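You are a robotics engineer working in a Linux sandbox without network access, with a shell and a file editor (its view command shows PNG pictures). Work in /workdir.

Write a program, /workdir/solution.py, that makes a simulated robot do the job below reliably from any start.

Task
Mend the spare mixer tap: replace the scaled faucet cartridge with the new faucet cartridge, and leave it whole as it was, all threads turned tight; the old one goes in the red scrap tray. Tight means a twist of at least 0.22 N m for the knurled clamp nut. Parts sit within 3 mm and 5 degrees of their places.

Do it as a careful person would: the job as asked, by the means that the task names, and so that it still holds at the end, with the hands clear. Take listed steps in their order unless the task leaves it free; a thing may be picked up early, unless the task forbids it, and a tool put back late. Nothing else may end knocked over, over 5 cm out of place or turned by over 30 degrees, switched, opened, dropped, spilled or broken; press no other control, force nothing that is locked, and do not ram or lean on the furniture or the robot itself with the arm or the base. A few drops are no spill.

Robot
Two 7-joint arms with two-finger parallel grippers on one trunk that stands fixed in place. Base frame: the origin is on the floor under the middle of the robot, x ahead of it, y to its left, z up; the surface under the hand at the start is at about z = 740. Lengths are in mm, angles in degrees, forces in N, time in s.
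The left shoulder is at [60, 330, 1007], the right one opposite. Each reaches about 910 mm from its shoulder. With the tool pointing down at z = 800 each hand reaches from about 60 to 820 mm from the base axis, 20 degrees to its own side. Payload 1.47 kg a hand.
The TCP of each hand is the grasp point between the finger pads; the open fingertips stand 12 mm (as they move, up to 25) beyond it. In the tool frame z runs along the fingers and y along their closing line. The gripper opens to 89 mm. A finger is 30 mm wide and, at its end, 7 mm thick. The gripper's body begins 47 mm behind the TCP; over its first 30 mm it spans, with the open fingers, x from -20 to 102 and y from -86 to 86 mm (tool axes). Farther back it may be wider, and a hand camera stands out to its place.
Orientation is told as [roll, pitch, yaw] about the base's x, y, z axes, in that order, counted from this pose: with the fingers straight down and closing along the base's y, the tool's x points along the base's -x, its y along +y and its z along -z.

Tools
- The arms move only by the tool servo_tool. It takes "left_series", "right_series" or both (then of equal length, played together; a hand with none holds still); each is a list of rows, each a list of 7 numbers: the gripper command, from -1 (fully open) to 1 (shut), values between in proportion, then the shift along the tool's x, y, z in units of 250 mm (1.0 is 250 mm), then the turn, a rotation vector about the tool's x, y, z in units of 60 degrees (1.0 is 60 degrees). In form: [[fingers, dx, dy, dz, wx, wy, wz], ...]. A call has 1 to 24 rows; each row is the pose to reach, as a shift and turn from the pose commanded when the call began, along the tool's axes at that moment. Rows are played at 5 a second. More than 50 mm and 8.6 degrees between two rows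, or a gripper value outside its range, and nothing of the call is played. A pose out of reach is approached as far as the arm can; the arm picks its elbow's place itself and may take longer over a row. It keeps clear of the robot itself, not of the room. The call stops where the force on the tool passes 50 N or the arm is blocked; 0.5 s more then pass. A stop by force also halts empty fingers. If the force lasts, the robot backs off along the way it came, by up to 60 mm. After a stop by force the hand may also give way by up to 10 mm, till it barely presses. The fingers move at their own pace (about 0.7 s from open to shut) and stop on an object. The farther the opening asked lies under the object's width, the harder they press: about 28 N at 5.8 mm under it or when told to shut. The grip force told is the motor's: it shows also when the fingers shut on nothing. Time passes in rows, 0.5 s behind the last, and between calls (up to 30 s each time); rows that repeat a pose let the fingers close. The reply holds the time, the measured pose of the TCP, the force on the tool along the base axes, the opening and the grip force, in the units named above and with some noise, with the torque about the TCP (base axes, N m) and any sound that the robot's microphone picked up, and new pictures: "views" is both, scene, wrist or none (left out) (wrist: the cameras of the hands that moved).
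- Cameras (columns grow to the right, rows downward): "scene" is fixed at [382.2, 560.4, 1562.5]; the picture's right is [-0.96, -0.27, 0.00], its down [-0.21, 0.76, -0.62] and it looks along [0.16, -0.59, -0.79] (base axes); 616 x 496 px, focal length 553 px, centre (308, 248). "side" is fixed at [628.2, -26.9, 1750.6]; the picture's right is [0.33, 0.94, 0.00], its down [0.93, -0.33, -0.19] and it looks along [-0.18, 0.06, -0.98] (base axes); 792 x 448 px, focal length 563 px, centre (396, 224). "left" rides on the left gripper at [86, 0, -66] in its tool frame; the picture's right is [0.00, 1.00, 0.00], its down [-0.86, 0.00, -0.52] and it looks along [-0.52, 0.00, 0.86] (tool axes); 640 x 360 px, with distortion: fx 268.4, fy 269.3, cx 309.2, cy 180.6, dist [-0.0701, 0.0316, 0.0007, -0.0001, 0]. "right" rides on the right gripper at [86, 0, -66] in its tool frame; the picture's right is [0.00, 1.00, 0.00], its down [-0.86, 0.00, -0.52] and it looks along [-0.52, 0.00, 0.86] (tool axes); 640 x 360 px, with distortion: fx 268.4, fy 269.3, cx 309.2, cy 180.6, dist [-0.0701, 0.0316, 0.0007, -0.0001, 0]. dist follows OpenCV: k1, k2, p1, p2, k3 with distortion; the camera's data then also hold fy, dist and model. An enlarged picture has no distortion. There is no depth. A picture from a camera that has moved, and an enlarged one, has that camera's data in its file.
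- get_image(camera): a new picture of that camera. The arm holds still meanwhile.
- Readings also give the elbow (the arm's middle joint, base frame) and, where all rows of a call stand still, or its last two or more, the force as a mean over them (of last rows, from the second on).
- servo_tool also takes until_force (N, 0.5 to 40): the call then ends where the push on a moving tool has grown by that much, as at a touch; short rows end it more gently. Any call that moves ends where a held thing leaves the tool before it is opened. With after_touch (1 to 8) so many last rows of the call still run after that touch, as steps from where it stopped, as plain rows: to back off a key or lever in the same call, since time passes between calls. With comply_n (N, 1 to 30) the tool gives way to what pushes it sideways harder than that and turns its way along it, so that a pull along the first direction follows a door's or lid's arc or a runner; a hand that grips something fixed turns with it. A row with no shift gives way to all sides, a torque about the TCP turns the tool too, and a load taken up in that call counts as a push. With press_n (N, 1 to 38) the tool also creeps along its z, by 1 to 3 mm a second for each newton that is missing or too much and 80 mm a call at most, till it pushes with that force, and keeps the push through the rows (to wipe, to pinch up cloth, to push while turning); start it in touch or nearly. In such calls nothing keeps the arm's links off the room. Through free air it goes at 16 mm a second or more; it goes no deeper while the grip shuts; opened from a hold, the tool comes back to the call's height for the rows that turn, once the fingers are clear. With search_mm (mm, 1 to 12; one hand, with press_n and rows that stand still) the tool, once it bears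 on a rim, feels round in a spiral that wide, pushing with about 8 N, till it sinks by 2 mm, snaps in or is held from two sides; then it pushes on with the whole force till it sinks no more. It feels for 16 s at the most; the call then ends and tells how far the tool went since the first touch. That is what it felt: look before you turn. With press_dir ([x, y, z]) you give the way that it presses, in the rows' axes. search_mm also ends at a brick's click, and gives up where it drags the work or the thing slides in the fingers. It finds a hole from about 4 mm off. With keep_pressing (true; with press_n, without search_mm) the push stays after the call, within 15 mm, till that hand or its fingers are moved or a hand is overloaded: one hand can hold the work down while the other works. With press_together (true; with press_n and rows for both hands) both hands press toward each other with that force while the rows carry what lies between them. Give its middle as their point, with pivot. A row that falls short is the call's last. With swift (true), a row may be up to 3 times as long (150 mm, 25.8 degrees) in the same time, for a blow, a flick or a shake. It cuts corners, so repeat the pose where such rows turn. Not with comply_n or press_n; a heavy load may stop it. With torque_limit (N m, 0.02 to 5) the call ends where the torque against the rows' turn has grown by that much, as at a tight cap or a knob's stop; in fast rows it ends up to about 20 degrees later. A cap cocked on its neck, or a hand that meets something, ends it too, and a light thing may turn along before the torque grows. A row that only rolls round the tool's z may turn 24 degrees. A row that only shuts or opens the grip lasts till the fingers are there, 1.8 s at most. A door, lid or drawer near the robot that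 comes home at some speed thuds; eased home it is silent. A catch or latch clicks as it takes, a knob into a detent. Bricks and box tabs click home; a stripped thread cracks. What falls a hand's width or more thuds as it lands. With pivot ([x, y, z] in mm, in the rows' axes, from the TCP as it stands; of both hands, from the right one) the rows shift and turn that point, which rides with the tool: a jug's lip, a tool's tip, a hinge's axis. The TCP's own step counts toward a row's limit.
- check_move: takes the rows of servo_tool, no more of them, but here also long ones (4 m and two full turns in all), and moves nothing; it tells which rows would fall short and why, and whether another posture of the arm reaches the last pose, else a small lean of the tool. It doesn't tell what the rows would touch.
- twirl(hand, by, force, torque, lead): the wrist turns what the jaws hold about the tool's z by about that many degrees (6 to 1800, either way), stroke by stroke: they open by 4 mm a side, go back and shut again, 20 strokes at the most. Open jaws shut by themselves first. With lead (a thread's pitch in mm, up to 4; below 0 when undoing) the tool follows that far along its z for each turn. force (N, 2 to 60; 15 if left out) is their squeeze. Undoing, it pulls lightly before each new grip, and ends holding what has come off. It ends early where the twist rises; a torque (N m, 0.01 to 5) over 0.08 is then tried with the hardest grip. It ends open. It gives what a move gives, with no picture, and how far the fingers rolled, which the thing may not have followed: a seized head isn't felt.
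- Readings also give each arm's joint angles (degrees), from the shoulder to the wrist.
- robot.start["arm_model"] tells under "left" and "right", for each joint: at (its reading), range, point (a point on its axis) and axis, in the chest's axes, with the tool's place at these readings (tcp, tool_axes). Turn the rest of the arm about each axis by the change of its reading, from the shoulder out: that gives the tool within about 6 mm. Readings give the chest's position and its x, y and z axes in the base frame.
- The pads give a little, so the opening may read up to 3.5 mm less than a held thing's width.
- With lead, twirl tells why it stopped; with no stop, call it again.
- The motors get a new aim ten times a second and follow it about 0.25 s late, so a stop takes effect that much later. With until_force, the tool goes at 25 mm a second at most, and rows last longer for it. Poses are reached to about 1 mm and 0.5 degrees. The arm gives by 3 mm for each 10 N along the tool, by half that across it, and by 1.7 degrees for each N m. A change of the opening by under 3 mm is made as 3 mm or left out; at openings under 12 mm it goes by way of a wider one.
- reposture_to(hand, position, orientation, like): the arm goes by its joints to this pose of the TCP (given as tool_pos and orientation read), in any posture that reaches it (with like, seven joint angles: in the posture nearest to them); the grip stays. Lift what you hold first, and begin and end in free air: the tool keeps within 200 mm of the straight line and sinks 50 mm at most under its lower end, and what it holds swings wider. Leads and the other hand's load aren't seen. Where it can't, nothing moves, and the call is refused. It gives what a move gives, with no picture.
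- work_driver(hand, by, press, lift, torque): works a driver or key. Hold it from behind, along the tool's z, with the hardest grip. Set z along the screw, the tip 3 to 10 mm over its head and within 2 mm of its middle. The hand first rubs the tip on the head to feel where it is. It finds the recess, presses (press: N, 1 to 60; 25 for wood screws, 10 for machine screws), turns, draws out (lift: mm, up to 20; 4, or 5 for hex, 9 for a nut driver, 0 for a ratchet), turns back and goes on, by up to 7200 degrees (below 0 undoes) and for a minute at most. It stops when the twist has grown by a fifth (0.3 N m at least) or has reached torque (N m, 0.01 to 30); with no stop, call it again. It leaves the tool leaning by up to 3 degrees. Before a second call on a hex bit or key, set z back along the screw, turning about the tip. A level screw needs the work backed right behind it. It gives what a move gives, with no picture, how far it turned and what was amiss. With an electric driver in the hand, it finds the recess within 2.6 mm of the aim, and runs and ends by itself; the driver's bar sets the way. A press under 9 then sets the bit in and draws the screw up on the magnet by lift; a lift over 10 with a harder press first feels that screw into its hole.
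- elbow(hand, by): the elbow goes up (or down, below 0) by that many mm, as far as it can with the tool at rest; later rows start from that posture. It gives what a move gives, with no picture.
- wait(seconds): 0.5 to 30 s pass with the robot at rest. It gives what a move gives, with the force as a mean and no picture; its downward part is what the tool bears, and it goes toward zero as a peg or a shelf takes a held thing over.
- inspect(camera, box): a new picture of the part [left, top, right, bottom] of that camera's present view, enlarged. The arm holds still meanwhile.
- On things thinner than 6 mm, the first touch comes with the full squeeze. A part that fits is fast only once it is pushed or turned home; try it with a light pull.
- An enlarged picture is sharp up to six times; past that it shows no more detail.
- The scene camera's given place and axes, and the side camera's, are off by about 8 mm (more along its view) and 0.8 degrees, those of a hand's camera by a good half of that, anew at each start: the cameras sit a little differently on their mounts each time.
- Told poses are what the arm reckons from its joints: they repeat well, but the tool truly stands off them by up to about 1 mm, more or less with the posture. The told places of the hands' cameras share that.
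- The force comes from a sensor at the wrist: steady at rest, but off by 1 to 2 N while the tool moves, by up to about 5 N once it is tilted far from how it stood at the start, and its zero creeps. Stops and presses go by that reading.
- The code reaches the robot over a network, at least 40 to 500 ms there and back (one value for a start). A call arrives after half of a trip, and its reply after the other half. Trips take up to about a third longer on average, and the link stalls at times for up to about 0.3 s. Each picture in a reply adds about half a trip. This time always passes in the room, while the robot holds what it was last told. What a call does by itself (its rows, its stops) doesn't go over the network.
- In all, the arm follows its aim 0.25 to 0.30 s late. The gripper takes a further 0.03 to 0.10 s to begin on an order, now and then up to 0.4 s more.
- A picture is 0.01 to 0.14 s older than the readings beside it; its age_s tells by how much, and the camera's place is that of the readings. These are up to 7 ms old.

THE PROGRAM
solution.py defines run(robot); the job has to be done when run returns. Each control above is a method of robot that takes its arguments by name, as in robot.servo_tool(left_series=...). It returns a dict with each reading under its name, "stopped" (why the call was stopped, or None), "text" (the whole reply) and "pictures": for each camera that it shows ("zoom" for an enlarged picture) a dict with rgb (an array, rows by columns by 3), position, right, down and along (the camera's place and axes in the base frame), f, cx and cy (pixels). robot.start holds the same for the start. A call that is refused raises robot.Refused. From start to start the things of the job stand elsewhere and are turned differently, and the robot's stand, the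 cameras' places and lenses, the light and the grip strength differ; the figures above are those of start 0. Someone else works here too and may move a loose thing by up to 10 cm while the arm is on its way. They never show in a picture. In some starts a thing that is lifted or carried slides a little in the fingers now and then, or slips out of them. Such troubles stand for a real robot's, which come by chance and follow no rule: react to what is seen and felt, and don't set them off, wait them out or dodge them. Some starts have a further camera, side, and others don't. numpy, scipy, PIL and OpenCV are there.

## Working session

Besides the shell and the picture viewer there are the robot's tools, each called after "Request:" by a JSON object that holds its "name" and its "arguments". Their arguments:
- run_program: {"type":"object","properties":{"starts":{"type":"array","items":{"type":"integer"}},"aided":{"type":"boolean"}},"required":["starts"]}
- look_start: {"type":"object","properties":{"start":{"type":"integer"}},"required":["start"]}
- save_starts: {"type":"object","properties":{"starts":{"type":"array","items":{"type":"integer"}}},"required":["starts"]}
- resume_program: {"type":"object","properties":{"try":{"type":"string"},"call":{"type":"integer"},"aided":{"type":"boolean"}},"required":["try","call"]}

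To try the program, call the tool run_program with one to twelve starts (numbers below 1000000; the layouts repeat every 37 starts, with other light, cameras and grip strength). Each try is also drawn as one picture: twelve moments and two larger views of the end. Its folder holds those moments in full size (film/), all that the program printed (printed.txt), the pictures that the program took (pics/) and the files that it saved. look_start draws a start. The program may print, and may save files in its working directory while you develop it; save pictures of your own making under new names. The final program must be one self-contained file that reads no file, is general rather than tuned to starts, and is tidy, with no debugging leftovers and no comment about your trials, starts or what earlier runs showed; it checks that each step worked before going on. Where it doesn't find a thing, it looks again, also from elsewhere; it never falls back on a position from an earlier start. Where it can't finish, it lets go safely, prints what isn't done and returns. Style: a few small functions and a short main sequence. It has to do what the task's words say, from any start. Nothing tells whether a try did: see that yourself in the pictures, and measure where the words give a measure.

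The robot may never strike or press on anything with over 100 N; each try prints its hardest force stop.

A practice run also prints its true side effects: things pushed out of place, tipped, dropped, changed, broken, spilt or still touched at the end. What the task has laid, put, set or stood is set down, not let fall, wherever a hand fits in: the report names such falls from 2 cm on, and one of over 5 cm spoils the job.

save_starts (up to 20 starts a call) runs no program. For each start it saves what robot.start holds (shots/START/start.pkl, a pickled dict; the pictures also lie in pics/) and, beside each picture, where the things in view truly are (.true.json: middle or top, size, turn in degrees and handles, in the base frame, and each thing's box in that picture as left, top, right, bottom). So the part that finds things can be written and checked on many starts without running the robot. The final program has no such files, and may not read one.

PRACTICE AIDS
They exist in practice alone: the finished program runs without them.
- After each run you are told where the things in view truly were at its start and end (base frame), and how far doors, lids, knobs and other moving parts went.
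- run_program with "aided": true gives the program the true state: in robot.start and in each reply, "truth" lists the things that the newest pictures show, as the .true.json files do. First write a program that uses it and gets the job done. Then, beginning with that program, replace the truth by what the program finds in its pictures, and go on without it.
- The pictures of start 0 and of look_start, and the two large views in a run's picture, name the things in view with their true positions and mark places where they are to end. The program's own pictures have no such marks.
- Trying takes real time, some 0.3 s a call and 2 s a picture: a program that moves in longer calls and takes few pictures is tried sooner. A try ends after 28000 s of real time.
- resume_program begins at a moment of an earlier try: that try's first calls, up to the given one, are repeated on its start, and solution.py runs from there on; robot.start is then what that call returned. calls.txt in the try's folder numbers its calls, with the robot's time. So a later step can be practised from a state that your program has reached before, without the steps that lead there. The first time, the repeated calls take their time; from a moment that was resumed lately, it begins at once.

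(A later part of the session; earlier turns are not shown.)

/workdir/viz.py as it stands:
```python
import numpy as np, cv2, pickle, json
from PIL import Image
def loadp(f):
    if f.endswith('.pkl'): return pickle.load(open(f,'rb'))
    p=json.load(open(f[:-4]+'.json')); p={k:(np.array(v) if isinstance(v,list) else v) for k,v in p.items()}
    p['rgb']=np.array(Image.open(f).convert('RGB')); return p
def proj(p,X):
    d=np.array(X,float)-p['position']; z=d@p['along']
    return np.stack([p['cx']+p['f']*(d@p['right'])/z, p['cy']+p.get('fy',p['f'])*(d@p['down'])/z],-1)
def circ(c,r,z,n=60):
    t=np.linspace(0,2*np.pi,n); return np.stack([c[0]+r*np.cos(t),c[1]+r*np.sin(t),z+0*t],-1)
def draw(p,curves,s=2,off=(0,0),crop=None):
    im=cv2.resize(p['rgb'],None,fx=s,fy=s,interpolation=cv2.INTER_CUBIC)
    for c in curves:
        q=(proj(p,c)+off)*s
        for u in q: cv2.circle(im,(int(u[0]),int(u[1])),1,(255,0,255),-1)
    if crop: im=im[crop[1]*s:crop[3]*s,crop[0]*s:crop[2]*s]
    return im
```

View /workdir/tmp/m.png

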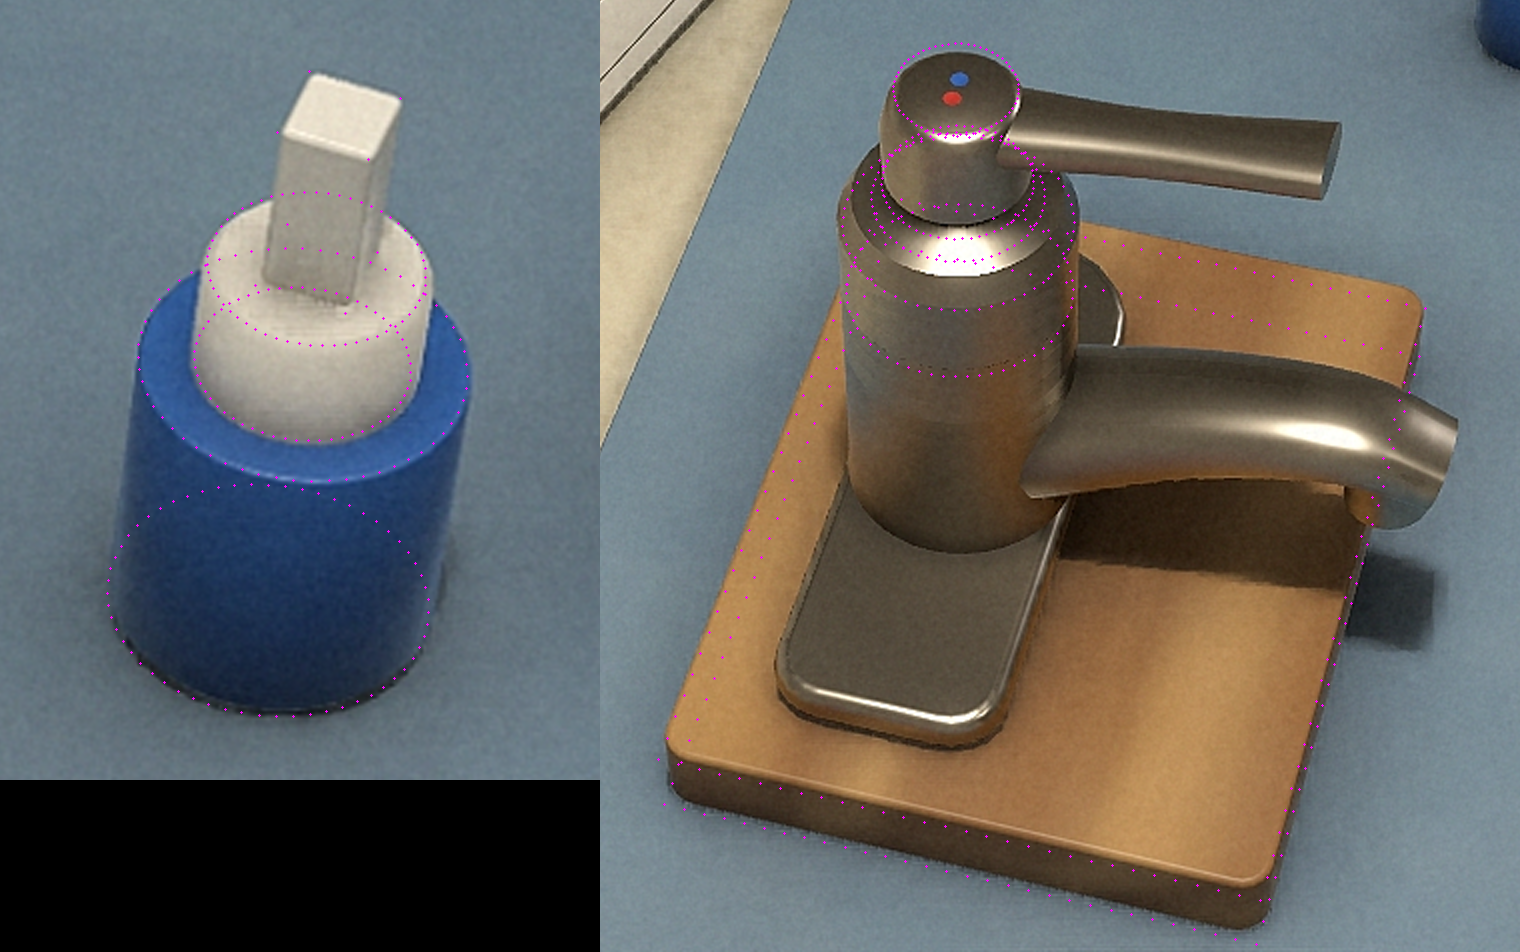

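```bash
cd /workdir
cat > v1.py <<'EOF'
import json, time
import numpy as np
from scipy.spatial.transform import Rotation as Rot

DOWN = np.diag([-1.0, 1.0, -1.0])
MAT = 748.0
TRUE = {}
LOG = []
SHORT = {'spare faucet lever': 'lever', 'faucet dome': 'dome', 'knurled clamp nut': 'nut', 'scaled faucet cartridge': 'old',
         'new faucet cartridge': 'new', 'spare mixer tap': 'tap', 'scrap': 'tray'}

def axes(yaw, pitch=0.0):
    return Rot.from_euler('yz', [pitch, yaw], degrees=True).as_matrix() @ DOWN

def note(r):
    for t in r.get('truth') or []:
        n = SHORT.get(t['name'])
        if n:
            TRUE[n] = (t.get('centre') or t['top'], t['yaw'], t.get('tilt', 0))

class Hand:
    def __init__(s, robot, side):
        s.robot, s.side = robot, side
        s.sign = 1 if side == 'left' else -1
        s.shoulder = np.array([60., 330. * s.sign])
        s.grip = -1.0; s.yaw = 0.0; s.pitch = 0.0; s.held = None; s.last = {}
        s.read(robot.start)
        s.aim, s.R = s.pos.copy(), s.Rm.copy()
    def read(s, r):
        s.r = r
        g = lambda k: r[s.side + '_' + k]
        s.pos = np.array(g('tool_pos'), float); s.ori = g('orientation')
        s.Rm = Rot.from_euler('xyz', s.ori, degrees=True).as_matrix() @ DOWN
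        s.force = np.array(g('force')); s.moment = np.array(g('moment')); s.gap = g('finger_gap'); s.gf = g('gripper_force')
        s.j7 = g('joint angles')[6]
        note(r)
    def show(s, tag):
        ex = [l[:150] for l in s.r['text'].split('\n') if not l.startswith(('left_', 'right_', 'chest', 'time')) and 'joints allow' not in l]
        h = ''
        if s.held and s.held in TRUE:
            c, y, t = TRUE[s.held]
            h = f" | {s.held} {np.round(s.Rm.T @ (np.array(c) - s.pos), 1)} yaw {(y - s.ori[2] + 180) % 360 - 180:.0f} tilt {t}"
        for n, v in TRUE.items():
            if n != s.held and n in SEEN and (np.abs(np.array(v[0]) - SEEN[n][0]).max() > 2 or abs(v[2] - SEEN[n][2]) > 3 or abs(v[1] - SEEN[n][1]) > 3):
                h += f' MOVED {n} {SEEN[n]} -> {v}'
            if n == s.held or n not in SEEN or 'MOVED ' + n in h: SEEN[n] = v
        print(f"[{s.r['time']:.1f}] {tag} {s.side[0]} {s.pos} {s.ori} F{s.force} M{s.moment} gap {s.gap} gf {s.gf} j7 {s.j7}{h}", *ex)
    def play(s, rows, tag='', **kw):
        r = s.robot.servo_tool(**{s.side + '_series': [[float(v) for v in row] for row in rows]}, **kw)
        s.read(r)
        if r['stopped'] or 'press_n' in kw or 'comply_n' in kw:
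            s.aim = s.pos.copy()
            if np.abs(rows[-1][4:]).max() > 0.02 or 'comply_n' in kw:
                s.R = s.Rm.copy()
                s.yaw += (s.ori[2] - s.yaw + 180) % 360 - 180
        else:
            s.aim = s.aim + s.R @ np.array(rows[-1][1:4]) * 250
            s.R = s.R @ Rot.from_rotvec(np.array(rows[-1][4:]) * 60, degrees=True).as_matrix()
        s.show(tag)
        return r['stopped']
    def go(s, *points, yaw=None, pitch=None, gap=None, step=40., hold=0, tag='go', **kw):
        if gap is not None: s.grip = 1 - 2 * gap / 89
        yaw = s.yaw if yaw is None else yaw
        pitch = s.pitch if pitch is None else pitch
        pts = [s.aim] + [np.array(p, float) for p in points]
        way = []
        for a, b in zip(pts, pts[1:]):
            n = max(1, int(np.ceil(np.linalg.norm(b - a) / step)))
            way += [a + (b - a) * k / n for k in range(1, n + 1)]
        way = way or [s.aim]
        n = int(np.ceil(np.hypot(yaw - s.yaw, pitch - s.pitch) / 8.0))
        if n > len(way):
            way = [s.aim] + way
            t = np.linspace(0, len(way) - 1, n + 1)[1:]
            way = list(np.stack([np.interp(t, np.arange(len(way)), np.array(way)[:, i]) for i in range(3)], 1))
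        n = len(way)
        poses = [(p, s.yaw + (yaw - s.yaw) * (k + 1) / n, s.pitch + (pitch - s.pitch) * (k + 1) / n) for k, p in enumerate(way)]
        poses += [poses[-1]] * hold
        for i in range(0, len(poses), 21):
            part = poses[i:i + 21]
            rows = [[s.grip, *(s.R.T @ (p - s.aim) / 250), *Rot.from_matrix(s.R.T @ axes(y, t)).as_rotvec(degrees=True) / 60] for p, y, t in part]
            s.yaw, s.pitch = part[-1][1:]
            if s.play(rows, tag, **kw): return True
        if np.linalg.norm(s.force) < 2.0 and points and np.linalg.norm(pts[-1] - pts[0]) > 30:
            s.aim += 0.4 * (s.pos - s.aim)
            s.R = s.R @ Rot.from_rotvec(0.4 * Rot.from_matrix(s.R.T @ s.Rm).as_rotvec()).as_matrix()
        return False
    def to_z(s, z, **kw):
        return s.go([*s.aim[:2], z], **kw)
    def jaws(s, gap):
        s.grip = 1 - 2 * gap / 89
        s.play([[s.grip, 0, 0, 0, 0, 0, 0]], 'jaws')
    def roll(s, yaw, rise=0., per=23.5, gap=None, tag='roll', hold=0, **kw):
        if gap is not None: s.grip = 1 - 2 * gap / 89
        by = s.yaw - yaw
        n = max(1, int(np.ceil(abs(by) / per)))
        rows = [[s.grip, 0, 0, -rise * k / n / 250, 0, 0, by * k / n / 60] for k in range(1, n + 1)]
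        rows += [rows[-1]] * hold
        y0, j0 = s.yaw, s.j7
        s.yaw = yaw
        st = s.play(rows, tag, **kw)
        guess = y0 + s.sign * (s.j7 - j0) * 1.07
        if st: s.yaw = guess + (s.ori[2] - guess + 180) % 360 - 180
        return st
    def reach(s, xy, z):
        return 76 + np.sqrt(649 ** 2 - (z - 760) ** 2) - np.linalg.norm(np.array(xy[:2]) - s.shoulder)
    def pic(s, tag, X=None, size=None, cam=None):
        cam = cam or s.side
        if X is None:
            r = s.robot.get_image(camera=cam); p = r['pictures'][cam]
        else:
            p = s.robot.start['pictures'][cam]
            if cam == s.side:
                h0 = Hand(s.robot, s.side) if not hasattr(s, 'h0') else s.h0
                s.h0 = h0; note(s.r)
                X = h0.pos + h0.Rm @ s.Rm.T @ (np.array(X) - s.pos)
            d = np.array(X) - p['position']; z = d @ p['along']
            u, v, h = p['cx'] + p['f'] * (d @ p['right']) / z, p['cy'] + p['f'] * (d @ p['down']) / z, size / 2 * p['f'] / z
            H, W = p['rgb'].shape[:2]
            box = [int(max(0, u - h)), int(max(0, v - h)), int(min(W, u + h)), int(min(H, v + h))]
            if box[2] - box[0] < 10 or box[3] - box[1] < 10: return
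            r = s.robot.inspect(camera=cam, box=box); p = r['pictures']['zoom']
        note(r)
        name = f'p{len(LOG):03d}_{tag}.png'
        from PIL import Image
        Image.fromarray(p['rgb']).save(name)
        LOG.append(dict(name=name, tag=tag, side=s.side, cam=cam, pos=s.pos.tolist(), ori=list(s.ori), gap=s.gap, truth=dict(TRUE), time=s.r['time'],
                        data={k: (v.tolist() if isinstance(v, np.ndarray) else v) for k, v in p.items() if k != 'rgb'}))
        json.dump(LOG, open('log.json', 'w'))
    def park(s):
        s.go([*s.aim[:2], max(s.aim[2], 930)], [280, s.sign * 400, 1020], yaw=0, pitch=0, gap=89, tag='park')
    def inhand(s, tag):
        s.pic(tag)
        s.pic(tag + '_z', s.pos + s.Rm @ [0, 0, 25], 110)
SEEN = {}

def where(name):
    c, yaw, tilt = TRUE[name]
    c = np.array(c, float)
    if name == 'lever':
        k = np.radians(tilt)
        c[:2] += np.array([-np.sin(np.radians(yaw)), np.cos(np.radians(yaw))]) * (33.6 * np.cos(k) - 0.5 * np.sin(k))
        c[2] += 33.6 * np.sin(k)
    return c, yaw, tilt

def centre_on(h):
    y = h.Rm[:, 1]
    for _ in range(3):
        f = h.force @ y; d = (h.pos - h.aim) @ y
        if abs(f) < 2 and abs(d) < 0.8: break
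        h.go(h.aim + y * (d + 0.05 * f), hold=1, tag='centre')
    return (h.pos @ y + 0.0) , y

def set_down(h, spot, z, via_z, yaw=0., pitch=0., gap=70):
    p = h.aim.copy(); d = np.array(spot) - p[:2]; L = np.linalg.norm(d)
    h.go([*(p[:2] + d * min(1, 90 / L)), via_z], [*spot, max(z + 70, via_z - 80)], [*spot, z + 10], yaw=yaw, pitch=pitch, tag='carry')
    h.to_z(z - 5, step=4, until_force=3, tag='touch')
    h.jaws(gap)
    h.held = None

def fetch(h, name, z, width, yaw, tag):
    c, _, _ = where(name)
    h.go([*c[:2], max(h.aim[2], 900)], [*c[:2], z + 70], yaw=0, gap=89)
    h.pic(tag); c, _, _ = where(name); h.pic(tag + '_z', c, 110)
    h.go([*c[:2], z + 70], [*c[:2], z], yaw=yaw, gap=min(89, width + 30), step=25)
    h.jaws(0); h.held = name

def run(robot):
    t0 = time.time()
    note(robot.start)
    L, R = Hand(robot, 'left'), Hand(robot, 'right')
    c = np.array(TRUE['dome'][0][:2], float)
    w, o = (R, L) if R.reach(c, 950) > 15 or R.reach(c, 950) > L.reach(c, 950) else (L, R)
    S = w.sign
    print('worker', w.side, w.reach(c, 950), TRUE)
    o.pic('fing_z', o.pos + o.Rm @ [10, 0, 0], 130); w.pic('fing_z', w.pos + w.Rm @ [10, 0, 0], 130)
    o.park()
    back = (w.shoulder - c) / np.linalg.norm(w.shoulder - c)
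    for d, z, yaw in ((90, 1010, 0), (50, 985, 0), (20, 960, 90), (20, 960, 180), (55, 990, 180), (5, 948, 0)):
        p = [*(c + back * d), z]
        w.go(p, tag='view')
        if yaw * S != w.yaw: w.roll(yaw * S)
        w.pic('cal'); w.pic('cal_z', [*c, 920], 60)
    new = where('new')[0][:2]
    cands = [c + d for d in ([-165, 120], [-165, -120], [-170, 0], [-165, 230], [-165, -230], [-40, 165], [-165, -330], [-50, -170], [-50, -290])]
    cands = [p for p in cands if np.linalg.norm(p - new) > 115 and w.reach(p, 900) > 20]
    lever_spot = [p for p in cands if p[0] > c[0] - 100 or 1][0] + [25, 0]
    spots = cands[1:]
    print('spots', lever_spot, spots)
    # lever
    w.go([*c, 945], [*c, 915.5], gap=60, step=15); w.jaws(0); w.held = 'lever'
    c[1] = centre_on(w)[0]
    w.inhand('lever_on')
    w.to_z(922, step=3, tag='pop'); w.to_z(943, step=10)
    set_down(w, lever_spot, MAT + 30, 943, 0, -20, 60)
    w.to_z(w.aim[2] + 70, pitch=0, gap=89)
    w.pic('lever_mat'); w.pic('lever_mat_z', TRUE['lever'][0], 150)
    # dome
    w.go([*w.aim[:2], 935], [*c, 935], gap=89); w.pic('dome_on'); w.pic('dome_on_z', [*c, 880], 90)
    w.roll(90 * S)
    w.go([*c, 876], step=20); w.jaws(0); w.held = 'dome'
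    v, y = centre_on(w); c[0] = w.pos[0]
    print('axis', c)
    w.inhand('dome_on')
    w.to_z(882, step=3, tag='pop'); w.to_z(934, step=13)
    set_down(w, spots[0], MAT + 24, 934, 0, 0, 80)
    # nut
    w.go([*w.aim[:2], 930], [*c, 930], gap=70); w.pic('nut_on'); w.pic('nut_on_z', [*c, 875], 90)
    lo, hi = (-300, 0) if S < 0 else (0, 300)
    w.to_z(879.7, step=20, gap=60)
    for k in range(7):
        if w.yaw != lo: w.roll(lo)
        w.jaws(0); w.held = 'nut'
        if k == 0:
            for j in range(1, 4): w.roll(lo + j, hold=2, tag='loosen')
        w.roll(hi, rise=1.25, tag='undo')
        if k >= 2:
            z = w.pos[2]
            w.to_z(w.aim[2] + 3.5, hold=2, tag='pull')
            if w.force[2] > -2.5 and w.pos[2] > z + 2: break
            w.to_z(z, tag='relax')
        w.jaws(60)
    w.to_z(936, step=12); w.inhand('nut_up')
    set_down(w, spots[1], MAT + 25, 936, 0 if S < 0 else 270, 0, 70)
    w.to_z(840, gap=89)
    if w.yaw != 0: w.roll(0)
    print('wall', time.time() - t0)
    # old cartridge
    w.go([*w.aim[:2], 935], [*c, 935], gap=89); w.pic('old_on'); w.pic('old_on_z', [*c, 880], 90)
    w.jaws(35); w.to_z(909, step=12); w.jaws(0); w.held = 'old'; centre_on(w); w.inhand('old_on')
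    w.to_z(915, step=3, tag='pop'); w.to_z(949, step=10)
    tray = where('tray')[0][:2]
    if w.reach(tray, 880) > 10:
        set_down(w, tray, 752 + 77, 949, 0, 0, 35); w.to_z(900)
    else:
        relay = [p for p in spots[2:] if o.reach(p, 900) > 10] or [c + [-60, 150]]
        relay = relay[0]
        set_down(w, relay, MAT + 77, 949, 0, 0, 35)
        w.to_z(900); w.park()
        fetch(o, 'old', MAT + 77, 10, 0, 'old_mat')
        o.to_z(o.aim[2] + 40)
        o.go([*tray, 865], [*tray, 752 + 77 + 8]); o.to_z(752 + 72, step=4, until_force=3, tag='touch'); o.jaws(35); o.held = None
        o.to_z(890, gap=89); o.pic('tray'); o.park()
    print('wall', time.time() - t0)
    # new cartridge
    if w.reach(new, 900) < 10:
        w.park()
        fetch(o, 'new', MAT + 77, 10, -45, 'new_mat')
        o.to_z(o.aim[2] + 40)
        relay = [p for p in spots[2:] if o.reach(p, 900) > 10][0]
        o.go([*relay, 865], [*relay, MAT + 77 + 8]); o.to_z(MAT + 72, step=4, until_force=3, tag='touch'); o.jaws(35); o.held = None
        o.to_z(890, gap=89); o.park()
    p = where('new')[0]
    w.go([*w.aim[:2], 935], [p[0] - 20, p[1], 935], [p[0] - 20, p[1], 880], gap=89); w.pic('new_mat'); p = where('new')[0]; w.pic('new_mat_z', p, 110)
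    w.go([p[0], p[1] + S * 40, 890], yaw=90 * S); w.pic('new_mat'); w.pic('new_mat_z', p, 110)
    p, yaw, _ = where('new')
    lug = yaw + 90
    pick = S * ((S * lug) % 90)
    w.go([*p[:2], 865], [*p[:2], MAT + 77], yaw=pick, gap=40, step=25); w.jaws(0); w.held = 'new'
    w.inhand('new_held')
    turn = S * ((S * (pick - lug)) % 360)
    if abs(turn) > 315: turn = 0
    d = (p[:2] - c) / np.linalg.norm(p[:2] - c)
    w.go([*p[:2], 870], [*(c + d * 70), 952], [*c, 952], tag='carry')
    w.roll(turn); w.go([*c, 947], hold=1); w.inhand('new_over')
    if w.to_z(905, step=4, until_force=5, tag='insert') and w.pos[2] > 911:
        w.play([[1, 0, 0, 0, 0, 0, 0]] * 3, 'search', press_n=8, search_mm=3)
    w.play([[1, 0, 0, 0, 0, 0, 0]] * 6, 'press', press_n=12)
    w.jaws(35); w.held = None; w.to_z(938, gap=89)
    w.pic('new_in'); w.pic('new_in_z', [*c, 880], 90)
    w.roll(0)
    print('wall', time.time() - t0)
    # nut
    fetch(w, 'nut', MAT + 24.5, 47, 0, 'nut_mat'); w.inhand('nut_held')
    w.go([*w.aim[:2], 860], [*(0.5 * (w.aim[:2] + c)), 936], [*c, 936], tag='carry'); w.inhand('nut_over')
    if S > 0: w.roll(hi)
    w.go([*c, 910], step=10)
    if w.to_z(878, step=4, until_force=4, tag='seat') and w.pos[2] > 887:
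        w.play([[1, 0, 0, 0, 0, 0, 0]] * 3, 'search', press_n=6, search_mm=3)
    tight = False
    for k in range(8):
        if k < 3:
            tight = w.roll(lo, tag='screw', press_n=4, torque_limit=0.15)
        else:
            for j in range(3):
                tight = w.roll(w.yaw - 100, per=6, tag='screw', press_n=4, torque_limit=0.12)
                if tight: break
        if tight: break
        w.jaws(60); w.roll(hi); w.go([*c, w.pos[2]]); w.jaws(0)
    for k in range(12):
        w.roll(w.yaw - 1, hold=3, tag='tighten')
        if w.moment[2] > 0.4: break
    w.jaws(70); w.held = None; w.to_z(935, gap=89); w.pic('nut_in'); w.pic('nut_in_z', [*c, 875], 90); w.roll(0)
    print('wall', time.time() - t0)
    # dome
    fetch(w, 'dome', MAT + 24, 54, 0, 'dome_mat'); w.inhand('dome_held')
    w.go([*w.aim[:2], 860], [*(0.5 * (w.aim[:2] + c)), 936], [*c, 936], tag='carry'); w.inhand('dome_over')
    w.go([*c, 908], step=10)
    if w.to_z(872, step=4, until_force=4, tag='seat') and w.pos[2] > 882:
        w.play([[1, 0, 0, 0, 0, 0, 0]] * 3, 'search', press_n=6, search_mm=3)
    for k in range(8):
        w.to_z(w.aim[2] - 1.5, hold=2, tag='push')
        if w.force[2] > 18: break
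    w.to_z(w.pos[2]); w.jaws(80); w.held = None; w.to_z(935, gap=89); w.pic('dome_in'); w.pic('dome_in_z', [*c, 880], 90)
    # lever
    p, yaw, tilt = where('lever')
    up = -axes(yaw + 90, -tilt)[:, 2]
    w.go([*p[:2], 935], [*p[:2], 850], gap=89); w.pic('lever_mat'); w.pic('lever_mat_z', TRUE['lever'][0], 150)
    p, yaw, tilt = where('lever')
    w.go(p + up * 60, yaw=yaw + 90, pitch=-tilt, gap=60); w.go(p + up * 10, step=15); w.jaws(0); w.held = 'lever'
    w.inhand('lever_held')
    w.go([*w.aim[:2], 860], [*(0.5 * (w.aim[:2] + c)), 942], [*c, 942], yaw=0, pitch=0, tag='carry'); w.inhand('lever_over')
    if w.to_z(911, step=3, until_force=4, tag='seat') and w.pos[2] > 922:
        w.play([[1, 0, 0, 0, 0, 0, 0]] * 3, 'search', press_n=6, search_mm=3)
    for k in range(8):
        w.to_z(w.aim[2] - 1.5, hold=2, tag='push')
        if w.force[2] > 18: break
    w.to_z(w.pos[2]); w.jaws(60); w.held = None; w.to_z(950, gap=89); w.pic('lever_in'); w.pic('lever_in_z', [*c, 915], 60)
    print('wall', time.time() - t0, TRUE)
EOF
cat > mock.py <<'EOF'
"""Kinematic stand-in to catch coding errors before a slow run."""
import pickle, json, numpy as np, sys, os
from scipy.spatial.transform import Rotation as Rot
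DOWN=np.diag([-1.,1,-1])
class Mock:
    class Refused(Exception): pass
    def __init__(s,n):
        s.start=pickle.load(open(f'/workdir/shots/{n}/start.pkl','rb'))
        T={}
        for c in ('scene','left','right'):
            for t in json.load(open(f'/workdir/shots/{n}/pics/000_{c}.true.json'))['things']: T[t['name']]=t
        d=T['faucet dome']
        T['a']=dict(d,name='knurled clamp nut'); T['b']=dict(d,name='scaled faucet cartridge')
        s.start['truth']=list(T.values()); s.state=dict(s.start); s.t=0
        s.R={k:Rot.from_euler('xyz',s.start[k+'_orientation'],degrees=True).as_matrix()@DOWN for k in('left','right')}
    def servo_tool(s,left_series=None,right_series=None,**kw):
        for k,rows in(('left',left_series),('right',right_series)):
            if rows is None: continue
            assert 1<=len(rows)<=24,len(rows)
            a=np.array([[0]*7]+rows); d=np.diff(a,axis=0)
            assert np.linalg.norm(d[:,1:4],axis=1).max()*250<=50,d
            assert np.linalg.norm(d[:,4:],axis=1).max()*60<=(24 if np.abs(d[:,4:6]).max()==0 else 8.6),np.linalg.norm(d[:,4:],axis=1)*60
            assert np.abs(a[:,0]).max()<=1
            s.state[k+'_tool_pos']=list(np.round(np.array(s.state[k+'_tool_pos'])+s.R[k]@a[-1,1:4]*250,1))
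            s.R[k]=s.R[k]@Rot.from_rotvec(a[-1,4:]*60,degrees=True).as_matrix()
            s.state[k+'_orientation']=[float(v) for v in np.round(Rot.from_matrix(s.R[k]@DOWN).as_euler('xyz',degrees=True),1)]
            s.t+=len(rows)*.2+.7
        s.state['time']=s.t; s.state['text']=''
        return dict(s.state)
    def get_image(s,camera): return dict(s.state)
    def inspect(s,camera,box): return dict(s.state,pictures={'zoom':s.start['pictures'][camera]})
if __name__=='__main__':
    import importlib.util
    sp=importlib.util.spec_from_file_location('m',sys.argv[1]); m=importlib.util.module_from_spec(sp); sp.loader.exec_module(m)
    os.makedirs('/tmp/mock',exist_ok=True); os.chdir('/tmp/mock')
    m.run(Mock(int(sys.argv[2])))
EOF
for s in 0 3 6 13 9 5; do python3 mock.py /workdir/v1.py $s 2>&1 | grep -v "^\[" | cut -c1-250; done; python3 mock.py /workdir/v1.py 0 | tail -2 | cut -c1-100
```

```text
worker right 109.96128057305702 {'new': ([450.0, -236.0, 784.0], 171.0, 0), 'dome': ([558.0, -20.0, 869.0], -90.0, 0), 'lever': ([524.0, -20.0, 906.0], -90.0, 0), 'tray': ([568.0, 270.0, 752.0], -90.0, 0), 'tap': ([523.0, -20.0, 807.0], -90.0, 0), 'n
spots [418. 100.] [array([388., -20.]), array([393., 210.]), array([518., 145.]), array([ 393., -350.])]
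axis [558. -20.]
wall 3.267857551574707
wall 4.224990129470825
wall 5.699000120162964
wall 7.1312854290008545
wall 9.328595638275146 {'new': ([450.0, -236.0, 784.0], 171.0, 0), 'dome': ([558.0, -20.0, 869.0], -90.0, 0), 'lever': ([524.0, -20.0, 906.0], -90.0, 0), 'tray': ([568.0, 270.0, 752.0], -90.0, 0), 'tap': ([523.0, -20.0, 807.0], -90.0, 0), 'nut': ([55
worker right 77.53033261521318 {'new': ([541.0, -392.0, 784.0], 2.0, 0), 'dome': ([658.0, -170.0, 869.0], -90.0, 0), 'lever': ([624.0, -170.0, 906.0], -90.0, 0), 'tray': ([668.0, 120.0, 752.0], -90.0, 0), 'nut': ([658.0, -170.0, 869.0], -90.0, 0), 'o
spots [518. -50.] [array([ 488., -170.]), array([493.,  60.]), array([618.,  -5.]), array([ 493., -500.])]
axis [ 658. -170.]
wall 3.137335777282715
wall 4.0780322551727295
wall 5.349506616592407
wall 6.3996899127960205
wall 8.499597072601318 {'new': ([541.0, -392.0, 784.0], 2.0, 0), 'dome': ([658.0, -170.0, 869.0], -90.0, 0), 'lever': ([624.0, -170.0, 906.0], -90.0, 0), 'tray': ([668.0, 120.0, 752.0], -90.0, 0), 'nut': ([658.0, -170.0, 869.0], -90.0, 0), 'old': ([6
worker left 27.532928335008933 {'new': ([714.0, -163.0, 784.0], 117.0, 0), 'dome': ([658.0, 30.0, 869.0], -90.0, 0), 'lever': ([624.0, 30.0, 906.0], -90.0, 0), 'tray': ([668.0, 320.0, 752.0], -90.0, 0), 'tap': ([623.0, 30.0, 807.0], -90.0, 0), 'nut':
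spots [518. 150.] [array([493., -90.]), array([488.,  30.]), array([493., 260.]), array([ 493., -200.]), array([618., 195.])]
axis [658.  30.]
wall 3.4059085845947266
wall 3.9503562450408936
wall 5.6142191886901855
wall 6.7293336391448975
wall 8.929852485656738 {'new': ([714.0, -163.0, 784.0], 117.0, 0), 'dome': ([658.0, 30.0, 869.0], -90.0, 0), 'lever': ([624.0, 30.0, 906.0], -90.0, 0), 'tray': ([668.0, 320.0, 752.0], -90.0, 0), 'tap': ([623.0, 30.0, 807.0], -90.0, 0), 'nut': ([658.0
worker right 15.386674349991381 {'new': ([710.0, -271.0, 784.0], -151.0, 0), 'dome': ([708.0, -120.0, 869.0], -90.0, 0), 'lever': ([674.0, -120.0, 906.0], -90.0, 0), 'tray': ([718.0, 170.0, 752.0], -90.0, 0), 'nut': ([708.0, -120.0, 869.0], -90.0, 0)
spots [568.   0.] [array([ 543., -240.]), array([ 538., -120.]), array([543., 110.]), array([ 543., -350.]), array([ 543., -450.]), array([ 658., -410.])]
axis [ 708. -120.]
wall 3.1061198711395264
wall 4.026667594909668
wall 5.276568412780762
wall 6.306271314620972
wall 8.361974477767944 {'new': ([710.0, -271.0, 784.0], -151.0, 0), 'dome': ([708.0, -120.0, 869.0], -90.0, 0), 'lever': ([674.0, -120.0, 906.0], -90.0, 0), 'tray': ([718.0, 170.0, 752.0], -90.0, 0), 'nut': ([708.0, -120.0, 869.0], -90.0, 0), 'old': 
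worker right 125.68504266029299 {'new': ([581.0, -323.0, 784.0], 101.0, 0), 'dome': ([608.0, -170.0, 869.0], -90.0, 0), 'lever': ([574.0, -170.0, 906.0], -90.0, 0), 'tray': ([618.0, 120.0, 752.0], -90.0, 0), 'tap': ([573.0, -170.0, 807.0], -90.0, 0),
spots [468. -50.] [array([ 443., -290.]), array([ 438., -170.]), array([443.,  60.]), array([ 443., -400.]), array([568.,  -5.]), array([ 443., -500.]), array([ 558., -460.])]
axis [ 608. -170.]
wall 3.3476076126098633
wall 4.2782886028289795
wall 5.6258461475372314
wall 6.715227842330933
wall 8.857802152633667 {'new': ([581.0, -323.0, 784.0], 101.0, 0), 'dome': ([608.0, -170.0, 869.0], -90.0, 0), 'lever': ([574.0, -170.0, 906.0], -90.0, 0), 'tray': ([618.0, 120.0, 752.0], -90.0, 0), 'tap': ([573.0, -170.0, 807.0], -90.0, 0), 'nut': (
worker right 109.70562705598127 {'new': ([622.0, -323.0, 784.0], 134.0, 0), 'dome': ([608.0, -120.0, 869.0], -90.0, 0), 'lever': ([574.0, -120.0, 906.0], -90.0, 0), 'tray': ([618.0, 170.0, 752.0], -90.0, 0), 'nut': ([608.0, -120.0, 869.0], -90.0, 0),
spots [468.   0.] [array([ 443., -240.]), array([ 438., -120.]), array([443., 110.]), array([ 443., -350.]), array([568.,  45.]), array([ 443., -450.])]
axis [ 608. -120.]
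wall 3.4413259029388428
wall 4.3857104778289795
wall 5.768975257873535
wall 6.904703378677368
wall 9.149930238723755 {'new': ([622.0, -323.0, 784.0], 134.0, 0), 'dome': ([608.0, -120.0, 869.0], -90.0, 0), 'lever': ([574.0, -120.0, 906.0], -90.0, 0), 'tray': ([618.0, 170.0, 752.0], -90.0, 0), 'nut': ([608.0, -120.0, 869.0], -90.0, 0), 'old': (
[338.0] go r [558. -20. 950.] [-0.0, 0.0, 0.0] F[0. 0. 0.] M[0. 0. 0.] gap 88.9 gf 0.0 j7 -139.4 
wall 9.093668937683105 {'new': ([450.0, -236.0, 784.0], 171.0, 0), 'dome': ([558.0, -20.0, 869.0], -
```

```bash
cd /workdir; sed -i 's/\[0\] + \[25, 0\]/[0] + [38, 0]/' v1.py; cp v1.py solution.py
```

```text
(no output)
```

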